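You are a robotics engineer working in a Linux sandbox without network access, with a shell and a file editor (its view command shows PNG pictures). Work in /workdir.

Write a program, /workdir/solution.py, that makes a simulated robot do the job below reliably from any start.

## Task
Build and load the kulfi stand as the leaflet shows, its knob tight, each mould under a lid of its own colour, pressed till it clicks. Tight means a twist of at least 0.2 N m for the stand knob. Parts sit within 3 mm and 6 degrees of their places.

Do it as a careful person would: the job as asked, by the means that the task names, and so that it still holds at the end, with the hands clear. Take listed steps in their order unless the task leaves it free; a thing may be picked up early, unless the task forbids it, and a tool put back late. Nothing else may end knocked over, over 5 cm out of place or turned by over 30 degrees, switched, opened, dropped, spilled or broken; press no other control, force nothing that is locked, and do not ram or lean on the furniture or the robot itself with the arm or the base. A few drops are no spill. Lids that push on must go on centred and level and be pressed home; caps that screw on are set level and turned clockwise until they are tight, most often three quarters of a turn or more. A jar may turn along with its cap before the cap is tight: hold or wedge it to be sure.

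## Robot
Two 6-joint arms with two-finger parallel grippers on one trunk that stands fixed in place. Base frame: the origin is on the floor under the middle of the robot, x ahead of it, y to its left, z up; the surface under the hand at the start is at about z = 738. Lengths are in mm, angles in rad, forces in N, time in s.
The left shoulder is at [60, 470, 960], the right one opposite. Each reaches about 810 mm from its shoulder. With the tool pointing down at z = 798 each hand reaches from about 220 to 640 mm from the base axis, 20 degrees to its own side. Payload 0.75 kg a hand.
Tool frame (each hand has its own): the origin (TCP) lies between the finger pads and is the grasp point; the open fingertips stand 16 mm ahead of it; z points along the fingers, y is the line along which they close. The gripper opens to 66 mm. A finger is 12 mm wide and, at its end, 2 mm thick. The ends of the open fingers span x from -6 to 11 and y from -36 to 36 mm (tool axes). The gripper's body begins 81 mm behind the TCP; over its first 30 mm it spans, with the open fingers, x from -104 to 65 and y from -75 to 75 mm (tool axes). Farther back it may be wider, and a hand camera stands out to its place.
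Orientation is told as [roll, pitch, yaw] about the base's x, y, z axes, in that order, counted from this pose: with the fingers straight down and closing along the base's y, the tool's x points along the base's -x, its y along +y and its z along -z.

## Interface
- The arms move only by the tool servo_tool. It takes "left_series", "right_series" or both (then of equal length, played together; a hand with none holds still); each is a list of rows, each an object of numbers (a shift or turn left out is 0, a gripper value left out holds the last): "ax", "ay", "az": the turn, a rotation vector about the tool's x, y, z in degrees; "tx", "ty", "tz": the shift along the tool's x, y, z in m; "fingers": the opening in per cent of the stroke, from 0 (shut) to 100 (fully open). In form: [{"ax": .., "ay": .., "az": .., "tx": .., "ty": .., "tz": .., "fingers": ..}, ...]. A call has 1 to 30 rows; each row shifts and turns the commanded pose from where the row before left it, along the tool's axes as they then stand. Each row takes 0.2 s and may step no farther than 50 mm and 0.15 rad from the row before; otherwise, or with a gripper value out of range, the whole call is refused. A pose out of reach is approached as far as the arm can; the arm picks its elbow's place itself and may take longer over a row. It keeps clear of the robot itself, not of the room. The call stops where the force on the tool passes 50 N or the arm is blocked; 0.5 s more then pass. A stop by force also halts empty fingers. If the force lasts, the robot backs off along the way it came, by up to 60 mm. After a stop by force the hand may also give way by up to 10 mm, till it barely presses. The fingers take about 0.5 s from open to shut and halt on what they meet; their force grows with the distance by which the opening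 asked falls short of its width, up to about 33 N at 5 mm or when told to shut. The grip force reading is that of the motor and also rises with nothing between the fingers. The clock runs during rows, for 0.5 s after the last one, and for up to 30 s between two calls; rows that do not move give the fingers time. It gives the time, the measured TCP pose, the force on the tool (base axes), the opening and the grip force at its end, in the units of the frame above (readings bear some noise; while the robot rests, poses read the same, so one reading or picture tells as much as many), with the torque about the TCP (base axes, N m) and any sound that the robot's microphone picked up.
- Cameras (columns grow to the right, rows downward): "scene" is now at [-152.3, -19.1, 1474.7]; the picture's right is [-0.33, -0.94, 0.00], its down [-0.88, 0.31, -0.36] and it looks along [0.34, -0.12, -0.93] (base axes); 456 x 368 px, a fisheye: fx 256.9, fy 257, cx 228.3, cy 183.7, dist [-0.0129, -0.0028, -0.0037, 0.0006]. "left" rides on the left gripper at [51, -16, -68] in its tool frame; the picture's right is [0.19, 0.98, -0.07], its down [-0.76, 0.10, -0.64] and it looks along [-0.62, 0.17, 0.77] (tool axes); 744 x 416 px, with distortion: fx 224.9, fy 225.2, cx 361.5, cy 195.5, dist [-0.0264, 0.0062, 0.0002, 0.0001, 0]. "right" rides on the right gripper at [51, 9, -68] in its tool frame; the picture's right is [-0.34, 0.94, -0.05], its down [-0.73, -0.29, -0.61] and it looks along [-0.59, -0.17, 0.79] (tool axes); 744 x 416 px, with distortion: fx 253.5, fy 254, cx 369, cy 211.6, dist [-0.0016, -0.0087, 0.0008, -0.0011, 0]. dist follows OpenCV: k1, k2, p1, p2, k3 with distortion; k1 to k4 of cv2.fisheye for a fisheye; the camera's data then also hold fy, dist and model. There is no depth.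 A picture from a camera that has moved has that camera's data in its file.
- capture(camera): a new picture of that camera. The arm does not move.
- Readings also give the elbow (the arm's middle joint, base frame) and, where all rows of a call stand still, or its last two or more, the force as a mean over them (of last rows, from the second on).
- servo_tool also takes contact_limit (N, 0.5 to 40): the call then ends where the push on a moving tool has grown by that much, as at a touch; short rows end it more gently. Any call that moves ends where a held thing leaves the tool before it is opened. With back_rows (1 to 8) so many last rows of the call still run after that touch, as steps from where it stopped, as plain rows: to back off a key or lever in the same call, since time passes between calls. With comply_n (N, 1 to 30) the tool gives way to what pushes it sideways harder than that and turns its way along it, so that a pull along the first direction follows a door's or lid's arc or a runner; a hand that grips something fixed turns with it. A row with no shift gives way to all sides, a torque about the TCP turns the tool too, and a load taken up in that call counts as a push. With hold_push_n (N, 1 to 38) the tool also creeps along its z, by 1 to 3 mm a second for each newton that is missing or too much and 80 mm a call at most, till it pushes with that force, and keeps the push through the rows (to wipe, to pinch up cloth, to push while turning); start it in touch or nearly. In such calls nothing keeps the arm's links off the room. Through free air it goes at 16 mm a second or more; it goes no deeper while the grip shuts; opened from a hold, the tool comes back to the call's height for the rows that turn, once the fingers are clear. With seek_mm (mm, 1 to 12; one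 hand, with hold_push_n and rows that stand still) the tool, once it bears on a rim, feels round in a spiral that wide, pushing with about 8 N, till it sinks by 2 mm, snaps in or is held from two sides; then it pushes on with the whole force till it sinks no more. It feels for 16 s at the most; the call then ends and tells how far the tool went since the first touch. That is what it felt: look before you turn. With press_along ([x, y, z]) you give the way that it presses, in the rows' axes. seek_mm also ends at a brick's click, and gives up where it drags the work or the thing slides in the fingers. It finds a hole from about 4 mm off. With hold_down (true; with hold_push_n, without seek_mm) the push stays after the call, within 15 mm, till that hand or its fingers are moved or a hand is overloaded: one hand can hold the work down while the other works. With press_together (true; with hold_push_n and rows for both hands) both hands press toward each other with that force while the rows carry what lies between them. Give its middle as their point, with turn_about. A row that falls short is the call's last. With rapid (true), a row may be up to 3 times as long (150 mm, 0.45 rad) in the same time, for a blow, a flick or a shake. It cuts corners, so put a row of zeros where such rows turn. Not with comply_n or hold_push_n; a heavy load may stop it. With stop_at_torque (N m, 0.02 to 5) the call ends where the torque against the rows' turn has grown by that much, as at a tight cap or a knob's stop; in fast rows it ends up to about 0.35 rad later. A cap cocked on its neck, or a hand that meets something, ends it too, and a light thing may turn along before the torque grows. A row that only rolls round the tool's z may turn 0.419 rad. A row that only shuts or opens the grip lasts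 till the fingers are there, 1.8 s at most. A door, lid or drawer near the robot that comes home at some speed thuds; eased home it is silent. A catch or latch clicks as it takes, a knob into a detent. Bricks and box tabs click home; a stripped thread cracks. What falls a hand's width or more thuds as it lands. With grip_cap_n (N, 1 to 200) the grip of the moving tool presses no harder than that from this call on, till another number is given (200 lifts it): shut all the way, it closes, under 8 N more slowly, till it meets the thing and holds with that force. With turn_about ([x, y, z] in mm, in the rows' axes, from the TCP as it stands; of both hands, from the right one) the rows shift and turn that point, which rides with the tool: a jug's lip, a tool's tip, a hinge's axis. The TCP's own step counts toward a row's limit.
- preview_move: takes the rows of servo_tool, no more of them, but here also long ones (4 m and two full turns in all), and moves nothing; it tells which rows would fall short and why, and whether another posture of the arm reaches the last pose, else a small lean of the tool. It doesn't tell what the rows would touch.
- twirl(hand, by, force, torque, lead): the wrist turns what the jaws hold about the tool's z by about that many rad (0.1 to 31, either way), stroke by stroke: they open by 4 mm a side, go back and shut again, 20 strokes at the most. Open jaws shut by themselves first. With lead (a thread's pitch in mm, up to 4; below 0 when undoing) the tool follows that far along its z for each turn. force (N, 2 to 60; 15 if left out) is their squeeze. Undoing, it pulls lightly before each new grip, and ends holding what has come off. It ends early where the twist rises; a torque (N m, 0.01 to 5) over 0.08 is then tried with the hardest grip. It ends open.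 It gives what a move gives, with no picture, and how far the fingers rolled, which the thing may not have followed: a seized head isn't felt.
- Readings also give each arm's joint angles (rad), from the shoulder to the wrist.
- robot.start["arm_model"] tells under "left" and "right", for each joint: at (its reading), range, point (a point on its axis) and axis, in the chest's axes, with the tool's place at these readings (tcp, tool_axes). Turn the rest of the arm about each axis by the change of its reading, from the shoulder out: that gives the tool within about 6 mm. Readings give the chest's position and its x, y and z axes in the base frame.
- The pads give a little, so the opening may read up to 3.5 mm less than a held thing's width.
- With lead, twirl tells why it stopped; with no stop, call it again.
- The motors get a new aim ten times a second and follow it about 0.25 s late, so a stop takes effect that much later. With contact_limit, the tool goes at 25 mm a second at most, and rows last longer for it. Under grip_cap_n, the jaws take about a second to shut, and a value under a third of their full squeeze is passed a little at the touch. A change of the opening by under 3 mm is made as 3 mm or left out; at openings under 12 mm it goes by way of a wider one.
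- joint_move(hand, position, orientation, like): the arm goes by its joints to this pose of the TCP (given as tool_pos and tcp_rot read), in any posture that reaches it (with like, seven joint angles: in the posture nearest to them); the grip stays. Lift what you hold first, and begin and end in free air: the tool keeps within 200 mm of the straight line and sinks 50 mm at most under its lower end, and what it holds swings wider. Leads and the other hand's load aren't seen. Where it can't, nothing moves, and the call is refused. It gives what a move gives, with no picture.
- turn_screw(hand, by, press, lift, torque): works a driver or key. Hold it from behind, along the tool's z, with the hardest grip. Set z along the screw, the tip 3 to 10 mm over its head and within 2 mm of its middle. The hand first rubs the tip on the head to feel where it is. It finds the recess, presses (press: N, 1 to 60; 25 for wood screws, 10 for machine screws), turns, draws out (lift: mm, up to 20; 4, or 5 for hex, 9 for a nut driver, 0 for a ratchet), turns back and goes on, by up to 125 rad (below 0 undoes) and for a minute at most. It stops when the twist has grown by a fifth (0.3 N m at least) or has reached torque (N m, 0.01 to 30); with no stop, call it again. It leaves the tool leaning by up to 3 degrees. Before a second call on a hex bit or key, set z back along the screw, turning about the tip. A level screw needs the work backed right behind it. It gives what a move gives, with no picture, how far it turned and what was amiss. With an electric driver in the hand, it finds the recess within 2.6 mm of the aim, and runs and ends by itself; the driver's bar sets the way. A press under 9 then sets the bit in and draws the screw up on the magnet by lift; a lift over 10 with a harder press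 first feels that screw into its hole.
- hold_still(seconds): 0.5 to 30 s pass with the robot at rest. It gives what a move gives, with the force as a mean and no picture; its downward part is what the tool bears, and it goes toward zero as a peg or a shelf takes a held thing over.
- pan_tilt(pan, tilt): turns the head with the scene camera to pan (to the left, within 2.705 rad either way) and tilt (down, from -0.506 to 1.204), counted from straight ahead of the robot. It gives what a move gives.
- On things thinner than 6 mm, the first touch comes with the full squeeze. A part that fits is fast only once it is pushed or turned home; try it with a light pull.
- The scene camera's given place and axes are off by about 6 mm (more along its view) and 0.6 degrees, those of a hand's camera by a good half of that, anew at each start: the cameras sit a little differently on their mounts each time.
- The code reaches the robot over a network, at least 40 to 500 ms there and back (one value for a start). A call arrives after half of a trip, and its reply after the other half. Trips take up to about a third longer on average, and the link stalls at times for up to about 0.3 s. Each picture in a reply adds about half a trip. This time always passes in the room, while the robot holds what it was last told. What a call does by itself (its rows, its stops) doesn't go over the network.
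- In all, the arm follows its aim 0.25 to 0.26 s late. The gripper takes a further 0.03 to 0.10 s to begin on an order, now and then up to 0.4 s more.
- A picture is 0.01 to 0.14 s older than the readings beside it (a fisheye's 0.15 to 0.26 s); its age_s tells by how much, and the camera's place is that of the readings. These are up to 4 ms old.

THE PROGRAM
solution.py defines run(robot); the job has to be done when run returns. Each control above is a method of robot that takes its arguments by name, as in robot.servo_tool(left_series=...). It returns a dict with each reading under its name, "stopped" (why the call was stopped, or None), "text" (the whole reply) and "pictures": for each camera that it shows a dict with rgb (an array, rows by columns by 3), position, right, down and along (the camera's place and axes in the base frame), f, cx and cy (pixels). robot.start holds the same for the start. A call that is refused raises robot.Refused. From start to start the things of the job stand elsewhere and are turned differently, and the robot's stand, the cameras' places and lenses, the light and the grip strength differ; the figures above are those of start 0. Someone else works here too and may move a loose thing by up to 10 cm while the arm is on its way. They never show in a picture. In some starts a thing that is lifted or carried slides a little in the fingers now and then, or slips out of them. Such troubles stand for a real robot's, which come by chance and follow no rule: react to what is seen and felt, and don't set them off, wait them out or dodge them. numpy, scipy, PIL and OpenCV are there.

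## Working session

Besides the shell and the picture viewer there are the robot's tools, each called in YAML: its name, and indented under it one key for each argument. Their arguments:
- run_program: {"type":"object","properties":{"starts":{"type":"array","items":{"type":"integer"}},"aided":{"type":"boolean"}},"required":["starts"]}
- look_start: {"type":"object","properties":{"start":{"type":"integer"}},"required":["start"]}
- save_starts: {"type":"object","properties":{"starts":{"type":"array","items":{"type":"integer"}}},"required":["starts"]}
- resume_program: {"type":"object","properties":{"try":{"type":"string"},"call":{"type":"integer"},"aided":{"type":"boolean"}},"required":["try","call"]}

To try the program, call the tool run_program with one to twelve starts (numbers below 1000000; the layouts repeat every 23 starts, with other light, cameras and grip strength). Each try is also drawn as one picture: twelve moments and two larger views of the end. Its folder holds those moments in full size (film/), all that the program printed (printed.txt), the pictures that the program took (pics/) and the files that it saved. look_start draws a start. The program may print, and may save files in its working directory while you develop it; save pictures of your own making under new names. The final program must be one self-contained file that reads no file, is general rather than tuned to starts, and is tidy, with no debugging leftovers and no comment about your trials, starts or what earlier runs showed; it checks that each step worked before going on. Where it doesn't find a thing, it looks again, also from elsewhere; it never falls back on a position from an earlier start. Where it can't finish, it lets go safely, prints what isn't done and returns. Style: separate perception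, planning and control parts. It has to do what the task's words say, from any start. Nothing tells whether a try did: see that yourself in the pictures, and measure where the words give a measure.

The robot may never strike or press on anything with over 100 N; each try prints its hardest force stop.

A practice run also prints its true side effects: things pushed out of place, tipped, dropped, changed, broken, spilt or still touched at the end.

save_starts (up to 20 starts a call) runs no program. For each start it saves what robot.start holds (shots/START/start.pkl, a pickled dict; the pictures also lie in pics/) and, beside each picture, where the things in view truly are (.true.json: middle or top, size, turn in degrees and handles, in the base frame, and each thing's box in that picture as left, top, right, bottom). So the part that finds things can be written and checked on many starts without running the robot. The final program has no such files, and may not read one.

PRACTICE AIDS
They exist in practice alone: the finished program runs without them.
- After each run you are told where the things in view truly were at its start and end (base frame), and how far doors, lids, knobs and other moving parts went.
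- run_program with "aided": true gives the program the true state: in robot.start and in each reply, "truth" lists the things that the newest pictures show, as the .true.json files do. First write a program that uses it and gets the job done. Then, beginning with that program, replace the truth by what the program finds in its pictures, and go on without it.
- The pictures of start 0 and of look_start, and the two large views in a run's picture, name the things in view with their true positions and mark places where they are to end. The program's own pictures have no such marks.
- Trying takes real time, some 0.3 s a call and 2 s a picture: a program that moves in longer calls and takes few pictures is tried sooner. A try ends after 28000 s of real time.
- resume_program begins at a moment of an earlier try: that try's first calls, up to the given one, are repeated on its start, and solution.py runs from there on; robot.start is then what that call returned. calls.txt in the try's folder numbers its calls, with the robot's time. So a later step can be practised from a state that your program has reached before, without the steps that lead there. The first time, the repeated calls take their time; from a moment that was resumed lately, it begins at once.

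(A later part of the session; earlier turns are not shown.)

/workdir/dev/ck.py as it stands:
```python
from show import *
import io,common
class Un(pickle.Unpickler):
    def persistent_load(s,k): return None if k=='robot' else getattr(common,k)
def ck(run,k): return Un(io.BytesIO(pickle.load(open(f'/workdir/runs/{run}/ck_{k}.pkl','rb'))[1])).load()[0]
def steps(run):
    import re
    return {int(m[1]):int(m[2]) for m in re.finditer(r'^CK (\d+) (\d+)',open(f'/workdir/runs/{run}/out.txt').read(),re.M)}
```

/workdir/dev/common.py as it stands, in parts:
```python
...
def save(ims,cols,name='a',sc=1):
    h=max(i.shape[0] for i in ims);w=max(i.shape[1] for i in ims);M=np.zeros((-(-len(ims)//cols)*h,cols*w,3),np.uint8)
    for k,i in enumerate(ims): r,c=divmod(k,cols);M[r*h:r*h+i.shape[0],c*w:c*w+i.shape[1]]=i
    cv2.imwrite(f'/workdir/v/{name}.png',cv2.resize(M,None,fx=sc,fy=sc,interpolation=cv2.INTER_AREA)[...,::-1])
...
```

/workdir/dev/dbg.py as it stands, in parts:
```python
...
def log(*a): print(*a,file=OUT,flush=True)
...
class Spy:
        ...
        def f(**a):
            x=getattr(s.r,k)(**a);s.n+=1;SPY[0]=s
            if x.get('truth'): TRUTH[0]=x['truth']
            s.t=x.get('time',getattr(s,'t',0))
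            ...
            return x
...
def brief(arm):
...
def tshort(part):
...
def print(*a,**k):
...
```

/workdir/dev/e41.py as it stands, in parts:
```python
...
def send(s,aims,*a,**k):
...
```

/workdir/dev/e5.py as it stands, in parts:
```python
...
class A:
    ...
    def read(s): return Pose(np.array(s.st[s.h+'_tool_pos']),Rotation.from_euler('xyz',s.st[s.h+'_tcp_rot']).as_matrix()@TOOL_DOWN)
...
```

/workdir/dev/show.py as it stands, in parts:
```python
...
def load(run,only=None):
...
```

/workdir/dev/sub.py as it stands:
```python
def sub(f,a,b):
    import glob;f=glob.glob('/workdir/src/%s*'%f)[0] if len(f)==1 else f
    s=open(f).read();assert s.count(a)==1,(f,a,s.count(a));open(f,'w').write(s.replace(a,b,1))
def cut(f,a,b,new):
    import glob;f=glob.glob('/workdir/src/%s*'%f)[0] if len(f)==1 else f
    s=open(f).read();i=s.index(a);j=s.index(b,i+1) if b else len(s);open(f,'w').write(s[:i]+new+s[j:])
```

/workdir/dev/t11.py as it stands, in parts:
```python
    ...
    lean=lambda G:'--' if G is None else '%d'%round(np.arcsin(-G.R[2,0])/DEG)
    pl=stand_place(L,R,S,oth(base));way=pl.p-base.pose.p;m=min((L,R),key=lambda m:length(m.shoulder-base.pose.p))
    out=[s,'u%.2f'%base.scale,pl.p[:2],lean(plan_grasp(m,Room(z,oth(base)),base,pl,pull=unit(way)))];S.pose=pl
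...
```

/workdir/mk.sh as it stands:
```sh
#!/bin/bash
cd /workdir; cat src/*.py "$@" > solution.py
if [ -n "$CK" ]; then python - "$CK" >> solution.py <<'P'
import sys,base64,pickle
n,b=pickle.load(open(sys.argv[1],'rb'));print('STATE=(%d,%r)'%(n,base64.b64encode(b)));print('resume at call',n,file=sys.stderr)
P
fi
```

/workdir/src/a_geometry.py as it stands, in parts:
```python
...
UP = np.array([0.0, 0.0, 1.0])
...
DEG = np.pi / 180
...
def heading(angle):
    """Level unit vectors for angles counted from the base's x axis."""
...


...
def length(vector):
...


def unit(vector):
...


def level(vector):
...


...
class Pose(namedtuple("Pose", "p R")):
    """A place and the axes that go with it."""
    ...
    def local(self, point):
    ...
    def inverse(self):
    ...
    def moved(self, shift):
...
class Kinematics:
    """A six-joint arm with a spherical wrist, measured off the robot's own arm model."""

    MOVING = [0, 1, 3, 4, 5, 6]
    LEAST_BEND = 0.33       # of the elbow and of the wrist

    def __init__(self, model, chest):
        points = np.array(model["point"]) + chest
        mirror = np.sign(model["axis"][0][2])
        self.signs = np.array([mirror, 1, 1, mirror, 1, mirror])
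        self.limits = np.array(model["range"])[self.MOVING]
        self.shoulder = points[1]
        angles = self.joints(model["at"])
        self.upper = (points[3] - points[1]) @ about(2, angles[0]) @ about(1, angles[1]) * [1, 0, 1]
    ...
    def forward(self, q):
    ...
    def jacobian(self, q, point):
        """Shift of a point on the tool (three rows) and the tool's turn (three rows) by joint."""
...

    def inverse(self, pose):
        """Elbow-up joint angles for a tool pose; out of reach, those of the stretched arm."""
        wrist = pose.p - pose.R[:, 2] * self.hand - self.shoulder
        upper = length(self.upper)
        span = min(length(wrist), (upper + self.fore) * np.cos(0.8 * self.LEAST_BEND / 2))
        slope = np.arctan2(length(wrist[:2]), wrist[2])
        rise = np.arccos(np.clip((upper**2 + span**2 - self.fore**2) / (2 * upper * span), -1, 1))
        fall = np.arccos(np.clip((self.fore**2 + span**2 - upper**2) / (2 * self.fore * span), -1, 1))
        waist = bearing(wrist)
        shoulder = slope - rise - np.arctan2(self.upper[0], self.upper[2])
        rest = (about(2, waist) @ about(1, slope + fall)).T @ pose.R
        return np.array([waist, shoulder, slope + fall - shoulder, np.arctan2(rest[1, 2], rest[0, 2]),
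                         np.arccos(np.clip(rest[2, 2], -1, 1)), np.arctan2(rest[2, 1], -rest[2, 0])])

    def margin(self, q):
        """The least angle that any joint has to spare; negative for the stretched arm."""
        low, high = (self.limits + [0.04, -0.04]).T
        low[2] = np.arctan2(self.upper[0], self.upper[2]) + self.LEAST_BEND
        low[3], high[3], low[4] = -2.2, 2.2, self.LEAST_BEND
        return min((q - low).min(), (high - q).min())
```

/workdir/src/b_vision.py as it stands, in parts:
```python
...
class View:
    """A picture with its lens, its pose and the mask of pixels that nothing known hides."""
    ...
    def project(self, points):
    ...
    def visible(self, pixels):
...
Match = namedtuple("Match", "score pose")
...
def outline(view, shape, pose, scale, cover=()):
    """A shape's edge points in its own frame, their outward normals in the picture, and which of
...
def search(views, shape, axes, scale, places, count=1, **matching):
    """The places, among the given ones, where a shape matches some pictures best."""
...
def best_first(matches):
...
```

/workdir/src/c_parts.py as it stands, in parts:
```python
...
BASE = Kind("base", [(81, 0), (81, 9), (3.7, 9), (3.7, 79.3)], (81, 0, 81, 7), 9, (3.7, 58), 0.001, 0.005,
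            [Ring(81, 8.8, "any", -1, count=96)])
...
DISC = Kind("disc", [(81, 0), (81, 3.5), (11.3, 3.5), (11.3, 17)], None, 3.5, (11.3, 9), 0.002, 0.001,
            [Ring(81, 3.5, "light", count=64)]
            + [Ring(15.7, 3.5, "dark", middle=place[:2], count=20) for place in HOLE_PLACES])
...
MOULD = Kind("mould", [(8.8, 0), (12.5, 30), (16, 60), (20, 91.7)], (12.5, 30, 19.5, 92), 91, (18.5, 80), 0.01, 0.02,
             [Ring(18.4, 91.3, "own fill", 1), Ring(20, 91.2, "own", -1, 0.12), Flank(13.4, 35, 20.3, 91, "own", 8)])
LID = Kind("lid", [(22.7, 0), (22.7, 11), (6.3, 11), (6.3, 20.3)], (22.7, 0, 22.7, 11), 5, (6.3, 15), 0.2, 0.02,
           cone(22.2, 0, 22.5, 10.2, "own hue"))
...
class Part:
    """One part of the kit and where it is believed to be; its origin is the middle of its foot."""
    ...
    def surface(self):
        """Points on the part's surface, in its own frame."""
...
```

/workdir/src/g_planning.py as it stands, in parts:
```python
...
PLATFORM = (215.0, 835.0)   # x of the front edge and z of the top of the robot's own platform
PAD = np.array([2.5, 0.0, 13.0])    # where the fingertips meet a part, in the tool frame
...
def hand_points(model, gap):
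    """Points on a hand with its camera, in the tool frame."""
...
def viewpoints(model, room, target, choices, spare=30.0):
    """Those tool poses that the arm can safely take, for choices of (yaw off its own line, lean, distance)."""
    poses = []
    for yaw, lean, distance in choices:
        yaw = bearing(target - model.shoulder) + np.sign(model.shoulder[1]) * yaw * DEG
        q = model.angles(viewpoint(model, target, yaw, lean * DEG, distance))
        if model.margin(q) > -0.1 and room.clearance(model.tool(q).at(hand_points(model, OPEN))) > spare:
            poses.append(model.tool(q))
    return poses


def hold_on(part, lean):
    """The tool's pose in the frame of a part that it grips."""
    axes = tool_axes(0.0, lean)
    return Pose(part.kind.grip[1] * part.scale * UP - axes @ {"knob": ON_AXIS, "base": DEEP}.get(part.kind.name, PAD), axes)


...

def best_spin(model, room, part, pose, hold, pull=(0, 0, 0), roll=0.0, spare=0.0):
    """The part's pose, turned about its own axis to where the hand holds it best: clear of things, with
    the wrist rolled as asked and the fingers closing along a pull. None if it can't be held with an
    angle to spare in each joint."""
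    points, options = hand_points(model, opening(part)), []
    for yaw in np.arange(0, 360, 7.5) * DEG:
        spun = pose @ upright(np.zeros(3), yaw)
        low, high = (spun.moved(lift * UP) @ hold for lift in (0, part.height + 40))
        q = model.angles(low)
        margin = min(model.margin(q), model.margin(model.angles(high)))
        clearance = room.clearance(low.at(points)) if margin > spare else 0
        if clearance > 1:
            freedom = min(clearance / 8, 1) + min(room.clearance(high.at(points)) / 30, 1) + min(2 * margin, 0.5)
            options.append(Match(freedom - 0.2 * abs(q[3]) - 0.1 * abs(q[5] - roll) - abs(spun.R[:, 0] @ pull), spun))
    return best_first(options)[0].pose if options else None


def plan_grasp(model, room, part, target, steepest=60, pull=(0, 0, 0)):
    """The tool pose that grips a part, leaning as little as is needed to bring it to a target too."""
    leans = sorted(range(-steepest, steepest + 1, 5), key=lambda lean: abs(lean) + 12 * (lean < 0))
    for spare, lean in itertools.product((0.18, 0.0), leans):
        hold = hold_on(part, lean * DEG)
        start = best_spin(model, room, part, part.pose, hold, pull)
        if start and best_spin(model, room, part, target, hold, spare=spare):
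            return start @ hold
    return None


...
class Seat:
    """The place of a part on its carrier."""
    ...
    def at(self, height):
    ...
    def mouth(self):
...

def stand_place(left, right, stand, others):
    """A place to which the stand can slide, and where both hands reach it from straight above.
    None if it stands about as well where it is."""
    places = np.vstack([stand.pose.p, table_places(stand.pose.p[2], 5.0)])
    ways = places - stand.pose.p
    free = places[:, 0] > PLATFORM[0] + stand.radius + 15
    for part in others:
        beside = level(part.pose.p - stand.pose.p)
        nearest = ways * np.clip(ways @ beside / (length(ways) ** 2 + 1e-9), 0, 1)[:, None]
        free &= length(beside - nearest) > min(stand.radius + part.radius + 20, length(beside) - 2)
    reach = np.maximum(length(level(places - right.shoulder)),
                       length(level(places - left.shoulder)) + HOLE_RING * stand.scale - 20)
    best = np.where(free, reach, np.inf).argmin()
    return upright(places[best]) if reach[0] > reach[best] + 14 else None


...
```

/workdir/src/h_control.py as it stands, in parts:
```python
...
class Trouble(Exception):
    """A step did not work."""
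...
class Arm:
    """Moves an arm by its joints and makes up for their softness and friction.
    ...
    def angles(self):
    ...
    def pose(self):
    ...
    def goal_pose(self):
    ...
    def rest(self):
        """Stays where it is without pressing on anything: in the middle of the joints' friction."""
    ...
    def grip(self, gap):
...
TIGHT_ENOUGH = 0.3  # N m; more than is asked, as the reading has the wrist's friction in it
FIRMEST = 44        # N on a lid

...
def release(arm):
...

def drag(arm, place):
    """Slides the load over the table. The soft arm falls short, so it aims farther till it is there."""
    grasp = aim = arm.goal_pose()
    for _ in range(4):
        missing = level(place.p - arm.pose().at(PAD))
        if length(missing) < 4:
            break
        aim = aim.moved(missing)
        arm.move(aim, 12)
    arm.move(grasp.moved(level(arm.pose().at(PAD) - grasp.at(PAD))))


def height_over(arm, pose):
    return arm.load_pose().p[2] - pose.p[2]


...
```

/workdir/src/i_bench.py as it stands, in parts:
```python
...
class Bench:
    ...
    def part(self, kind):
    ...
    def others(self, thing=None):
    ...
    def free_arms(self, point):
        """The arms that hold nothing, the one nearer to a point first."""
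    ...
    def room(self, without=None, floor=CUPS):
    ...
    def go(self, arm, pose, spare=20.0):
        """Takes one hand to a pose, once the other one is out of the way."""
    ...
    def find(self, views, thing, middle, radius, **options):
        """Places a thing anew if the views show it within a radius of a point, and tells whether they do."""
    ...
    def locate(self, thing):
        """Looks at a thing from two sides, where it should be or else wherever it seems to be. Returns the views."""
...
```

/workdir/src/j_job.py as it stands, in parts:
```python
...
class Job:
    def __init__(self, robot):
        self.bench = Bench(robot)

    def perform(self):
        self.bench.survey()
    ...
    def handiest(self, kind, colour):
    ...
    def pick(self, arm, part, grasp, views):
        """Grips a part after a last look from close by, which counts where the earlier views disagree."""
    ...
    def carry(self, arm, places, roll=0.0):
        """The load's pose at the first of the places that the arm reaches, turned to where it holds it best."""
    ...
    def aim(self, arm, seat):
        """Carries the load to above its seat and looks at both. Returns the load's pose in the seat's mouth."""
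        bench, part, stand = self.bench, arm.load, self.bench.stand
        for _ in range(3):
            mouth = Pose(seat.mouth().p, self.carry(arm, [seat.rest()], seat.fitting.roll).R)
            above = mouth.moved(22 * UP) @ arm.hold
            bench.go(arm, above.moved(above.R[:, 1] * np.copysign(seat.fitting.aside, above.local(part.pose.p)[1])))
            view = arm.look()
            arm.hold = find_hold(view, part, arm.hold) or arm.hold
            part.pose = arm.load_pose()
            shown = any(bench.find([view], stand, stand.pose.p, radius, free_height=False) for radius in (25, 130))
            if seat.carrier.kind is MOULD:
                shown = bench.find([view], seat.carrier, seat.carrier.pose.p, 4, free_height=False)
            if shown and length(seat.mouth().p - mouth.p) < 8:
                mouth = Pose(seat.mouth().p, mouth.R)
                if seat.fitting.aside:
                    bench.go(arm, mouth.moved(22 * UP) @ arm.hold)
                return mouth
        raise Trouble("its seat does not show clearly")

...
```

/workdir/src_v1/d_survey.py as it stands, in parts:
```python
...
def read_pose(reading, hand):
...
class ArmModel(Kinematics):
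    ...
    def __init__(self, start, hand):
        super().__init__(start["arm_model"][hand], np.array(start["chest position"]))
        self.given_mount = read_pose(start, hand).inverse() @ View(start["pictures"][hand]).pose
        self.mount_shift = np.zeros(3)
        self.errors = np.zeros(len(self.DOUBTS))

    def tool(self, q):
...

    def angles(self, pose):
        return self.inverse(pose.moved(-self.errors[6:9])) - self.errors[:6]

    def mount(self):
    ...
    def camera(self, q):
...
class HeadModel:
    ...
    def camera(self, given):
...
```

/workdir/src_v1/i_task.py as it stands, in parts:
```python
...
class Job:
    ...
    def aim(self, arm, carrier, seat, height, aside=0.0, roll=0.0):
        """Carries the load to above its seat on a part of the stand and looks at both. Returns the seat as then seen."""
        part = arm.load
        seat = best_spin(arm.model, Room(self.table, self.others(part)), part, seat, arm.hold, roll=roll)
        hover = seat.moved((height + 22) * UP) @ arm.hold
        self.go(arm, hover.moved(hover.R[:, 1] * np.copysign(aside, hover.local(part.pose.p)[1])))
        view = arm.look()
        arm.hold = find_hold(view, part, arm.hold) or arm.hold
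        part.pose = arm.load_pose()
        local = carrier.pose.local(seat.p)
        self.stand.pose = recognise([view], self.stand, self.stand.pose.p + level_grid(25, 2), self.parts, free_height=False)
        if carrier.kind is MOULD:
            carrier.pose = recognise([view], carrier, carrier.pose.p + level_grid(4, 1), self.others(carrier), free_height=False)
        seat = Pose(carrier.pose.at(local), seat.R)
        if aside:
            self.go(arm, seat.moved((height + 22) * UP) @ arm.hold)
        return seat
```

View /workdir/v/a.png

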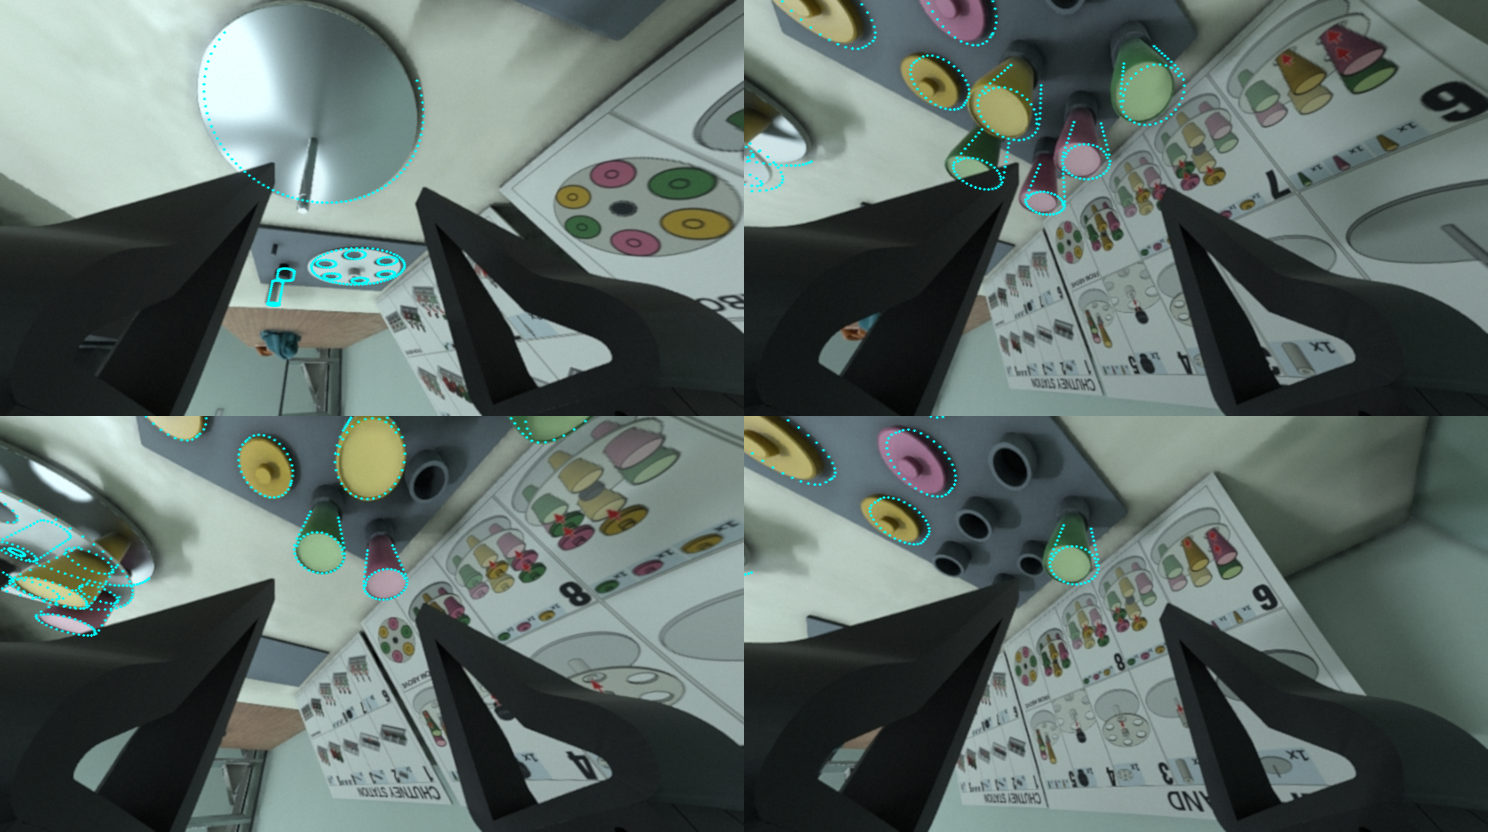

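```bash
cd /workdir; cd dev; cat > t24.py <<'E'
from show import *
import re
ims=[]
for run in sorted(glob.glob('/workdir/runs/03[0246]_*')):
    t=open(run+'/out.txt').read();m=re.search(r'find_hold disc \[(\d+)\].*\n.*stand \[\d+\] sup (\S+) seen (\S+)',t)
    if not m: continue
    run=run.split('/')[-1]
    try: V,M=load(run,[int(m[1])])
    except Exception: continue
    v=V[int(m[1])];T=v.model.tool(v.state);b=[f for f in v.rec['fits'] if f[0][0]=='base'][0]
    print(run[-3:],m[2],m[3],'u %.2f'%b[1],T.local(b[2][0]).round(),v.model.mount().p.round(),v.model.mount().R[:,2],v.focal[0].round())
    if run[-3:] in('122','121','120','140'): ims.append(v.rgb.astype(np.uint8))
save(ims,2,sc=.7)
E
python t24.py
```

```text
100 0.93 0.24 u 1.05 [ 23. 183. 127.] [ 54.  13. -67.] [-0.63 -0.11  0.77] 226.0
101 0.73 0.24 u 0.98 [  2. 184. 117.] [ 53.  14. -70.] [-0.5  -0.17  0.85] 240.0
102 0.95 0.59 u 1.09 [-18. 175. 121.] [ 56.  18. -72.] [-0.65 -0.13  0.75] 204.0
103 0.92 0.51 u 1.07 [  2. 181. 125.] [ 47.   7. -72.] [-0.6  -0.1   0.79] 214.0
105 0.94 0.15 u 1.04 [  1. 182. 125.] [ 49.  16. -70.] [-0.56 -0.22  0.8 ] 247.0
t18 0.79 0.35 u 1.12 [ 41. 182. 127.] [ 43.  18. -66.] [-0.57 -0.08  0.82] 247.0
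106 0.79 0.15 u 1.09 [  5. 183. 133.] [ 49.  20. -74.] [-0.58 -0.23  0.78] 237.0
107 0.94 0.51 u 0.99 [ 18. 183. 119.] [ 48.  17. -74.] [-0.6  -0.13  0.79] 208.0
108 0.86 0.40 u 1.14 [-14. 167. 130.] [ 48.  13. -75.] [-0.6  -0.15  0.79] 252.0
109 0.88 0.35 u 1.11 [ 21. 180. 128.] [ 55.  19. -67.] [-0.63 -0.18  0.76] 203.0
111 0.98 0.42 u 1.06 [ 21. 183. 126.] [ 50.  16. -71.] [-0.5  -0.19  0.85] 218.0
112 1.00 0.30 u 1.10 [ 21. 182. 129.] [ 49.   8. -74.] [-0.64 -0.17  0.75] 195.0
113 0.62 0.50 u 1.06 [ 41. 184. 123.] [ 47.   8. -68.] [-0.53 -0.07  0.85] 225.0
114 0.84 0.50 u 1.03 [ 13. 182. 125.] [ 46.   9. -65.] [-0.52 -0.12  0.84] 226.0
115 0.88 0.20 u 1.00 [ 22. 182. 121.] [ 50.  14. -64.] [-0.52 -0.19  0.83] 245.0
116 0.90 0.64 u 1.00 [-34. 167. 111.] [ 54.  11. -76.] [-0.59 -0.15  0.79] 204.0
117 1.00 0.11 u 1.04 [ 17. 186. 130.] [ 49.  13. -70.] [-0.6  -0.16  0.78] 296.0
119 1.00 0.29 u 1.02 [ 23. 183. 124.] [ 43.  19. -70.] [-0.59 -0.11  0.8 ] 262.0
120 0.86 0.24 u 1.04 [-12. 176. 122.] [ 55.  18. -71.] [-0.51 -0.2   0.83] 236.0
121 0.75 0.55 u 1.07 [  1. 184. 126.] [ 44.  15. -70.] [-0.56 -0.12  0.82] 206.0
122 1.00 0.02 u 1.13 [  1. 181. 130.] [ 50.  10. -71.] [-0.6  -0.22  0.77] 309.0
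140 0.88 0.33 u 1.05 [-12. 180. 117.] [ 52.  17. -73.] [-0.61 -0.22  0.76] 198.0
```

View /workdir/v/a.png

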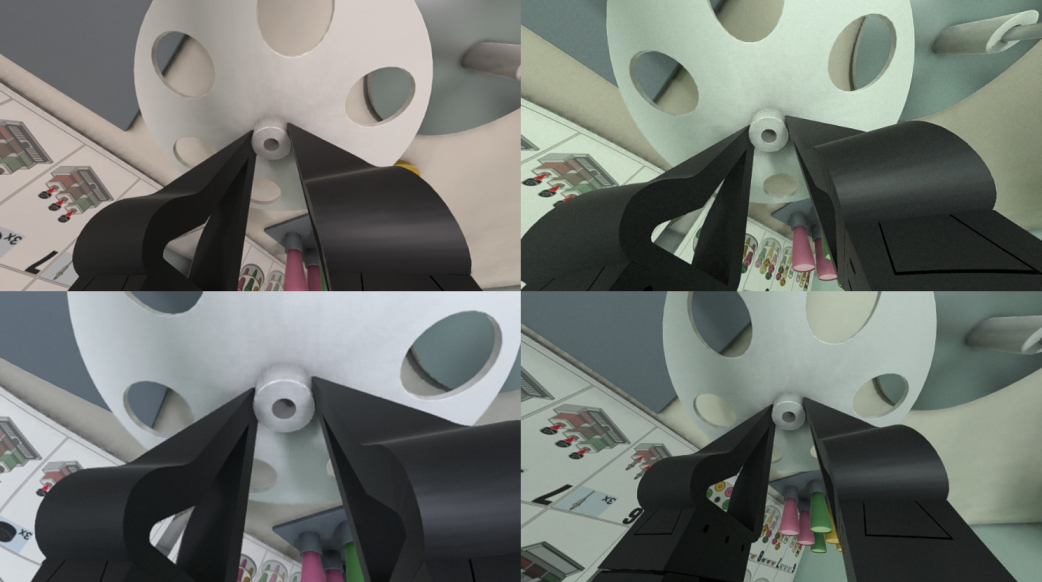

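```bash
cd /workdir/dev && python - <<'E'
from sub import *
# elbow
sub('a','''    LEAST_BEND = 0.33       # of the elbow and of the wrist
''','''    ELBOW_BEND = 0.44       # the least at which the readings can be trusted
    WRIST_BEND = 0.33       # the least that keeps the forearm from spinning
''')
sub('a','''    def inverse(self, pose):
        """Elbow-up joint angles for a tool pose; out of reach, those of the stretched arm."""''','''    def inverse(self, pose, bend=0.3):
        """Elbow-up joint angles for a tool pose; out of reach, those of the arm stretched up to a bend."""''')
sub('a','np.cos(0.8 * self.LEAST_BEND / 2)','np.cos(bend / 2)')
sub('a','self.upper[2]) + self.LEAST_BEND','self.upper[2]) + self.ELBOW_BEND')
sub('a','2.2, self.LEAST_BEND','2.2, self.WRIST_BEND')
sub('d','''    def angles(self, pose):
        return self.inverse(pose.moved(-self.errors[6:9])) - self.errors[:6]''','''    def angles(self, pose, **stretch):
        return self.inverse(pose.moved(-self.errors[6:9]), **stretch) - self.errors[:6]''')
sub('g','''lean * DEG, distance))
        if model.margin(q) > -0.1 and''','''lean * DEG, distance), bend=model.ELBOW_BEND + 0.1)
        if model.margin(q) > -0.02 and''')
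# peek
sub('d','''        self.given_mount = read_pose(start, hand).inverse() @ View(start["pictures"][hand]).pose
''','''        self.first_picture = start["pictures"][hand]
        self.given_mount = read_pose(start, hand).inverse() @ View(self.first_picture).pose
''')
sub('g','''def hold_on(part, lean):''','''def peek_pose(model, room, load, hold, above, aside, thing):
    """The tool pose, some way aside of the given one, from which a thing shows best past the load."""
    gap = 2 * load.kind.grip[0] * load.scale
    points = np.vstack([hand_points(model, gap), hold.local(load.surface())])
    view, options = model.view(model.first_picture, gap), [Match(-1, above)]
    for way, rise in itertools.product(heading(np.arange(0, 360, 15) * DEG), (0, 0.3)):
        q = model.angles(above.moved(aside * (way + rise * (way + UP))))
        clearance = room.clearance(model.tool(q).at(points))
        if model.margin(q) > 0 and clearance > 6:
            view.pose = model.camera(q)
            held = Part(load.kind, load.colour, load.scale, model.tool(q) @ hold.inverse())
            edges = outline(view, thing.edges, thing.pose, thing.scale, [held])
            seen = np.mean(edges.exposed & view.visible(view.project(thing.pose.at(edges.points))))
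            steepness = unit(view.pose.p - thing.pose.p)[2]
            options.append(Match(min(seen, 0.7) + min(clearance, 25) / 100 + steepness / 2 - rise / 2, model.tool(q)))
    return best_first(options)[0].pose


def hold_on(part, lean):''')
sub('j','''            bench.go(arm, above.moved(above.R[:, 1] * np.copysign(seat.fitting.aside, above.local(part.pose.p)[1])))
''','''            sought = seat.carrier if seat.carrier.kind is MOULD else stand
            bench.go(arm, peek_pose(arm.model, bench.room(), part, arm.hold, above, aside, sought) if aside else above)
''')
sub('j','''        bench, part, stand = self.bench, arm.load, self.bench.stand
''','''        bench, part, stand, aside = self.bench, arm.load, self.bench.stand, seat.fitting.aside
''')
sub('j','''            if seat.carrier.kind is MOULD:
                shown = bench.find([view], seat.carrier, seat.carrier.pose.p, 4, free_height=False)''','''            if sought is not stand:
                shown = bench.find([view], sought, sought.pose.p, 4, free_height=False)''')
sub('j','if seat.fitting.aside:','if aside:')
E
grep -h -A4 "find_hold.*lid" ../runs/036_*/out.txt | grep "recognise .* mould" | awk '{printf "%s/%s ",$7,$9}'; echo
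cat > t25.py <<'E'
from ck import *
for run in sys.argv[1:]:
    R,_=pickle.load(open(f'/workdir/runs/{run}/views.pkl','rb'));pics={r['hand']:dict(r['pic'],rgb=np.zeros((416,744,3))) for r in R};o=[]
    for k in (2,10,11,12,13,14,15):
        if k not in steps(run): continue
        J=ck(run,k);b=J.bench;arm=b.right if k==2 else b.left;m=arm.model;m.first_picture=pics[arm.name]
        seat=Seat(b.part(DISC),b.part(BASE)) if k==2 else Seat(J.handiest(LID,b.stand.parts[k-6].colour),b.stand.parts[k-6]);p=seat.part
        G=plan_grasp(m,b.room(p,0),p,seat.rest(),seat.fitting.steepest)
        if G is None: o.append('none');continue
        arm.load,arm.hold=p,p.pose.inverse()@G
        above=Pose(seat.mouth().p,J.carry(arm,[seat.rest()]).R).moved(22*UP)@arm.hold;th=b.stand if k==2 else seat.carrier;t=time.time()
        P=peek_pose(m,b.room(),p,arm.hold,above,seat.fitting.aside,th);t=time.time()-t
        v=m.view(m.first_picture,2*p.kind.grip[0]*p.scale);v.pose=P@m.mount();p.pose=P@arm.hold.inverse();e=outline(v,th.edges,th.pose,th.scale,[p])
        o.append('%s%s %.2f'%(P.p.round() if k==2 else '',P.local(above.p).round().astype(int),np.mean(e.exposed&v.visible(v.project(th.pose.at(e.points))))))
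    print(run[-3:],*o,'%.1fs'%t)
E
python t25.py 036_start122 036_start119 036_start120 036_start121 036_start140 034_start117 032_start108
```

```text
0.94/0.96 0.94/0.96 0.94/0.96 0.92/0.96 0.94/0.96 1.00/0.96 0.94/0.96 0.76/0.96 0.83/0.96 0.92/0.96 0.84/0.96 0.88/0.96 0.80/0.96 0.71/0.96 0.76/0.96 0.81/0.96 0.82/0.96 0.81/0.96 0.83/0.96 0.90/0.96 0.67/0.96 0.96/0.96 0.80/0.96 0.84/0.96 
122 [144.  73. 871.][ -48 -179    0] 0.68 0.0s
119 [472. -67. 872.][-24 183   4] 0.69 [ 14 -53  -1] 1.00 [27 48 -5] 1.00 [33 44  0] 1.00 [ 21 -51   0] 1.00 [ 28 -48   0] 1.00 [ 33 -44   0] 1.00 0.0s
120 [446. -99. 869.][-71 171   0] 0.71 [ 14 -53  -1] 0.96 [21 51 -2] 1.00 [44 33  0] 0.94 [ 21 -51   0] 0.87 [ 27 -48   0] 0.77 [ 21 -51   0] 0.87 0.0s
121 [ 449. -103.  870.][-48 179   0] 0.70 [  7 -55  -1] 0.94 [14 53 -2] 1.00 [33 44 -3] 0.90 [ 21 -51   0] 0.77 [ 14 -53   0] 1.00 [ 21 -51   0] 0.79 0.0s
140 [449. -99. 861.][-71 171   0] 0.70 [ 33 -44   0] 0.93 [ 27 -48  -5] 0.73 [21 51 -2] 1.00 [33 44  0] 1.00 [  0 -55   0] 1.00 [  7 -55   0] 1.00 0.0s
117 [ 378. -201.  919.][-92 222  55] 0.71 0.0s
108 [118.  83. 877.][ -24 -183    0] 0.71 [ 14 -53   0] 1.00 [27 48 -7] 1.00 [20 51 -5] 1.00 [27 48  0] 1.00 [ -7 -55   0] 0.96 [-14 -53   0] 0.78 0.0s
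```

```bash
cd /workdir/dev && python - <<'E'
from sub import *
cut('g','def peek_pose','def hold_on','''def peek_pose(model, room, load, hold, above, aside, thing):
    """The tool pose, some way aside of the given one, from which a thing shows best past the load."""
    gap = 2 * load.kind.grip[0] * load.scale
    points = np.vstack([hand_points(model, gap), hold.local(load.surface())])
    view, options = model.view(model.first_picture, gap), [Match(-1, above)]
    for way, rise in itertools.product(heading(np.arange(0, 360, 15) * DEG), (0, 0.3)):
        tool = above.moved(aside * (way + rise * (way + UP)))
        held = Part(load.kind, load.colour, load.scale, tool @ hold.inverse())
        clearance = room.clearance(tool.at(points))
        if model.margin(model.angles(tool)) > 0 and clearance > 6 and held.pose.p[0] - held.radius > PLATFORM[0] - 50:
            view.pose = tool @ model.mount()
            edges = outline(view, thing.edges, thing.pose, thing.scale, [held])
            seen = np.mean(edges.exposed & view.visible(view.project(thing.pose.at(edges.points))))
            steepness = unit(view.pose.p - thing.pose.p)[2]
            options.append(Match(seen + min(clearance, 25) / 100 + steepness / 2 - rise / 2, tool))
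    return best_first(options)[0].pose


''')
E
python t25.py 036_start122 036_start119 036_start120 036_start121 036_start140 034_start117 032_start108; grep -n "def bring_stand" -A24 ../src/j_*; grep -n "def push" -A5 ../src/h_*
```

```text
122 [ 443. -184.  927.][-120  208   55] 0.47 0.0s
119 [ 481. -144.  927.][-81 222  71] 0.93 [ 14 -53  -1] 1.00 [27 48 -5] 1.00 [33 44  0] 1.00 [ 21 -51   0] 1.00 [ 28 -48   0] 1.00 [ 33 -44   0] 1.00 0.0s
120 [446. -99. 869.][-71 171   0] 0.71 [27 48 -2] 1.00 [21 51 -2] 1.00 [33 44  0] 1.00 [  7 -55   0] 1.00 [ 14 -53   0] 1.00 [  7 -55   0] 1.00 0.0s
121 [ 489. -143.  926.][-62 232  55] 0.89 [21 51 -4] 1.00 [14 53 -2] 1.00 [21 51 -2] 1.00 [  7 -55   0] 1.00 [ 14 -53   0] 1.00 [  7 -55   0] 1.00 0.0s
140 [ 488. -139.  917.][-92 222  55] 1.00 [ 21 -51   0] 1.00 [27 48 -5] 1.00 [21 51 -2] 1.00 [33 44  0] 1.00 [  0 -55   0] 1.00 [  7 -55   0] 1.00 0.0s
117 [ 378. -201.  919.][-92 222  55] 0.71 0.0s
108 [ 398. -218.  933.][-92 222  56] 0.81 [ 14 -53   0] 1.00 [27 48 -7] 1.00 [20 51 -5] 1.00 [  0 -55   0] 1.00 [ 21 -51   0] 1.00 [ 14 -53   0] 1.00 0.0s
58:    def bring_stand(self):
59-        """Slides the stand, which is too heavy to lift, to where both hands work on it well."""
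60-        bench, stand = self.bench, self.bench.stand
61-        while stand_place(bench.left.model, bench.right.model, stand, bench.others(stand)):
62-            views = bench.locate(stand)
63-            place = stand_place(bench.left.model, bench.right.model, stand, bench.others(stand))
64-            if place is None:
65-                return
66-            arm, way = bench.free_arms(stand.pose.p)[0], place.p - stand.pose.p
67-            handle = [part for part in stand.parts if not part.colour][-1]
68-            grasp = plan_grasp(arm.model, bench.room(handle, 0), handle, handle.pose.moved(way), pull=unit(way))
69-            self.pick(arm, handle, grasp, views)
70-            try:
71-                drag(arm, place)
72-            finally:
73-                stand.pose = stand.pose.moved(level(arm.pose().at(PAD) - stand.pose.p))
74-                release(arm)
75-            bench.locate(stand)
76-            if length(place.p - stand.pose.p) > 0.8 * length(way):
77-                raise Trouble("the stand did not come along")
78-
79-    def install(self, seat):
80-        bench, part = self.bench, seat.part
81-        arm = bench.holder(part)
82-        if arm is None:
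160:    def push(self, force):
161-        """Raises by some newtons the force with which the tool bears down."""
162-        give = -force * self.model.jacobian(self.goal, self.model.forward(self.goal).at(PAD))[2] / self.STIFFNESS
163-        self.send(self.aim + np.linspace(0, give, 3 + int(abs(force) / 4))[1:])
164-
165-    def grip(self, gap):
```

```bash
cd /workdir/dev && (python t11.py $(seq 0 11) > /tmp/a.txt & python t11.py $(seq 12 22) > /tmp/b.txt; wait); cat /tmp/a.txt /tmp/b.txt
```

```text
0 u1.00 [315.  20.] 20 | 40 10 0 | 5 15 5 | 5 15 5 0 25 10 | 0 10 0 0 0 0
1 u1.00 [315.  20.] 0 | 45 5 0 | 5 15 5 | 5 15 5 0 20 15 | 0 10 0 0 0 0
2 u1.04 [315.  25.] 20 | 0 5 0 | 5 25 15 | 5 25 15 5 30 20 | 0 10 0 0 0 0
3 u1.08 [320.  20.] 40 | 0 0 0 | 10 20 10 | 10 20 10 5 30 15 | 5 10 5 0 0 0
4 u1.02 [315.  25.] 15 | 0 15 0 | 5 20 10 | 5 20 10 0 25 15 | 0 10 0 0 0 0
5 u1.04 [315.  25.] 40 | 0 0 0 | 5 15 5 | 5 15 5 0 20 10 | 0 10 0 0 0 0
6 u1.07 [320.  25.] 15 | 0 0 0 | 10 25 15 | 10 25 15 5 30 15 | 0 10 0 0 0 0
7 u1.13 [325.  25.] 30 | 20 0 0 | 10 30 15 | 10 30 15 10 35 25 | 5 15 5 0 0 0
8 u1.05 [315.  25.] 25 | 0 10 0 | 10 35 25 | 10 35 25 15 40 30 | 0 10 0 0 0 0
9 u0.98 [310.  20.] 15 | 0 0 0 | 5 15 5 | 5 15 5 0 20 15 | 0 10 0 0 0 0
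10 u1.09 [320.  25.] 25 | 0 0 0 | 10 25 15 | 10 25 15 5 30 20 | 5 10 0 0 0 0
11 u1.07 [320.  25.] 5 | 0 0 0 | 10 35 25 | 10 35 25 15 40 25 | 0 10 0 5 0 0
12 u1.13 [325.  25.] 0 | 0 25 0 | 10 15 10 | 10 20 10 0 15 15 | 5 15 5c4w586NOWAY 0 0 0
13 u1.04 [315.  25.] 20 | 0 0 0 | 10 25 10 | 10 25 10 10 30 25 | 0 10 0 0 0 0
14 u1.09 [320.  25.] 0 | 0 10 0 | 10 10 10 | 10 15 10 0 15 0 | 0 10 0 0 0 0
15 u0.99 [315.  20.] 15 | 0 10 0 | 5 25 15 | 5 25 15 5 30 15 | 0 10 0 0 0 0
16 u1.13 [325.  25.] 0 | 0 0 0 | 10 20 10 | 10 20 10 0 25 15 | 5 15 5 0 0 0
17 u1.11 [325.  25.] 0 | 0 10 0 | 10 25 15 | 10 25 15 10 30 25 | 5 15 5 0 0 0
18 u1.13 [325.  25.] 15 | 0 20 0 | 10 25 10 | 10 25 10 10 30 25 | 5 15 5 0 0 0
19 u1.06 [320.  25.] 10 | 0 15 0 | 10 10 10 | 10 15 10 0 10 0 | 0 10 0 0 0 0
20 u1.10 [320.  25.] 0 | 25 10 0 | 10 10 10 | 10 15 10 0 10 5 | 0 10 0 0 0 0
21 u1.05 [320.  25.] 30 | 0 20 0 | 5 20 5 | 5 20 5 0 20 15 | 0 10 0 0 0 0
22 u1.03 [315.  25.] 0 | 0 10 0 | 5 5 5 | 5 15 5 0 15 0 | 0 10 0 0 0 0
```

```bash
cd /workdir/dev && python - <<'E'
from sub import *
sub('g','''pull=(0, 0, 0), roll=0.0, spare=0.0):''','''pull=(0, 0, 0), roll=0.0, spare=0.0, berth=1.0):''')
sub('g','''None if it can't be held with an
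    angle to spare in each joint."""''','''None if it can't be held with an
    angle to spare in each joint and a berth round the hand."""''')
sub('g','if clearance > 1:','if clearance > berth:')
sub('g','''    for spare, lean in itertools.product((0.18, 0.0), leans):
        hold = hold_on(part, lean * DEG)
        start = best_spin(model, room, part, part.pose, hold, pull)''','''    for (spare, berth), lean in itertools.product([(0.18, 8), (0.18, 1), (0, 1)], leans):
        hold = hold_on(part, lean * DEG)
        start = best_spin(model, room, part, part.pose, hold, pull, berth=berth)''')
sub('g','''def stand_place(left, right, stand, others):
    """A place to which the stand can slide, and where both hands reach it from straight above.
    None if it stands about as well where it is."""''','''def stand_place(left, right, stand, others, leeway):
    """A place to which the stand can slide, and where both hands reach it from straight above.
    None if that would shorten their reach by no more than the leeway."""''')
sub('g','reach[best] + 14','reach[best] + leeway')
cut('h','    def push(self, force)','    def grip(self','''    def give(self, force):
        """How far the joints' aim has to lead for the tool to bear down with a force."""
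        return -force * self.model.jacobian(self.goal, self.model.forward(self.goal).at(PAD))[2] / self.STIFFNESS

    def push(self, force):
        """Raises by some newtons the force with which the tool bears down."""
        self.send(self.aim + np.linspace(0, self.give(force), 3 + int(abs(force) / 4))[1:])

''')
cut('h','def drag','def height_over','''def drag(arm, place):
    """Slides the load over the table, bearing part of its weight. The soft arm falls short, so it
    aims farther till it is there."""
    grasp, lead = arm.goal_pose(), np.zeros(3)
    arm.trim = arm.trim + arm.give(-RELIEF)
    for _ in range(4):
        arm.move(grasp.moved(level(place.p - grasp.at(PAD)) + lead), 12)
        missing = level(place.p - arm.pose().at(PAD))
        lead = lead + missing
        if length(missing) < 4 or length(lead + missing) > 75:
            break
    arm.move(grasp.moved(level(arm.pose().at(PAD) - grasp.at(PAD))))


''')
sub('h','''FIRMEST = 44 ''','''RELIEF = 4          # N by which the stand is lifted while it slides
FIRMEST = 44 ''')
cut('j','    def bring_stand','    def install','''    def better_place(self):
        bench = self.bench
        return stand_place(bench.left.model, bench.right.model, bench.stand, bench.others(bench.stand), self.leeway)

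    def bring_stand(self):
        """Slides the stand, which is too heavy to lift, to where both hands work on it well."""
        bench, stand = self.bench, self.bench.stand
        views = self.better_place() and bench.locate(stand)
        while place := self.better_place():
            arm, way = bench.free_arms(stand.pose.p)[0], place.p - stand.pose.p
            handle = [part for part in stand.parts if not part.colour][-1]
            grasp = plan_grasp(arm.model, bench.room(handle, 0), handle, handle.pose.moved(way), pull=unit(way))
            self.pick(arm, handle, grasp, views)
            with suppress(Trouble):
                drag(arm, place)
            stand.pose = stand.pose.moved(level(arm.pose().at(PAD) - stand.pose.p))
            release(arm)
            views = bench.locate(stand)
            if length(place.p - stand.pose.p) > 0.8 * length(way):
                self.leeway += 8
                raise Trouble("the stand did not come along")

''')
sub('j','''        self.bench = Bench(robot)
''','''        self.bench = Bench(robot)
        self.leeway = 14.0      # of the stand's place
''')
sub('t11.py','oth(base));way','oth(base),14);way')
E
python t11.py 12 4 7 0 8; cd ..; cat > dev/dr.py <<'E'
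_move=Arm.move
def move(s,*a,**k):
    try: _move(s,*a,**k)
    finally:
        if sys._getframe(1).f_code.co_name=='drag': log('   dr',brief(s),'goal',s.goal_pose().at(PAD).round(),'F',s.reading[s.name+'_contact_force'],tshort(s.load))
Arm.move=move
LAST=2
E
./mk.sh dev/dbg.py dev/dr.py
```

```text
12 u1.13 [325.  25.] 0 | 0 25 0 | 10 15 10 | 10 20 10 0 15 15 | 5 15 15w581 0 0 0
4 u1.02 [315.  25.] 15 | 0 15 0 | 5 20 10 | 5 20 10 0 25 15 | 0 10 0 0 0 0
7 u1.13 [325.  25.] 30 | 20 0 0 | 10 30 15 | 10 30 15 10 35 25 | 5 15 5 0 0 0
0 u1.00 [315.  20.] 20 | 40 10 0 | 5 15 5 | 5 15 5 0 25 10 | 0 10 0 0 0 0
8 u1.05 [315.  25.] 25 | 0 10 0 | 10 35 25 | 10 35 25 15 40 30 | 0 10 0 0 0 0
```

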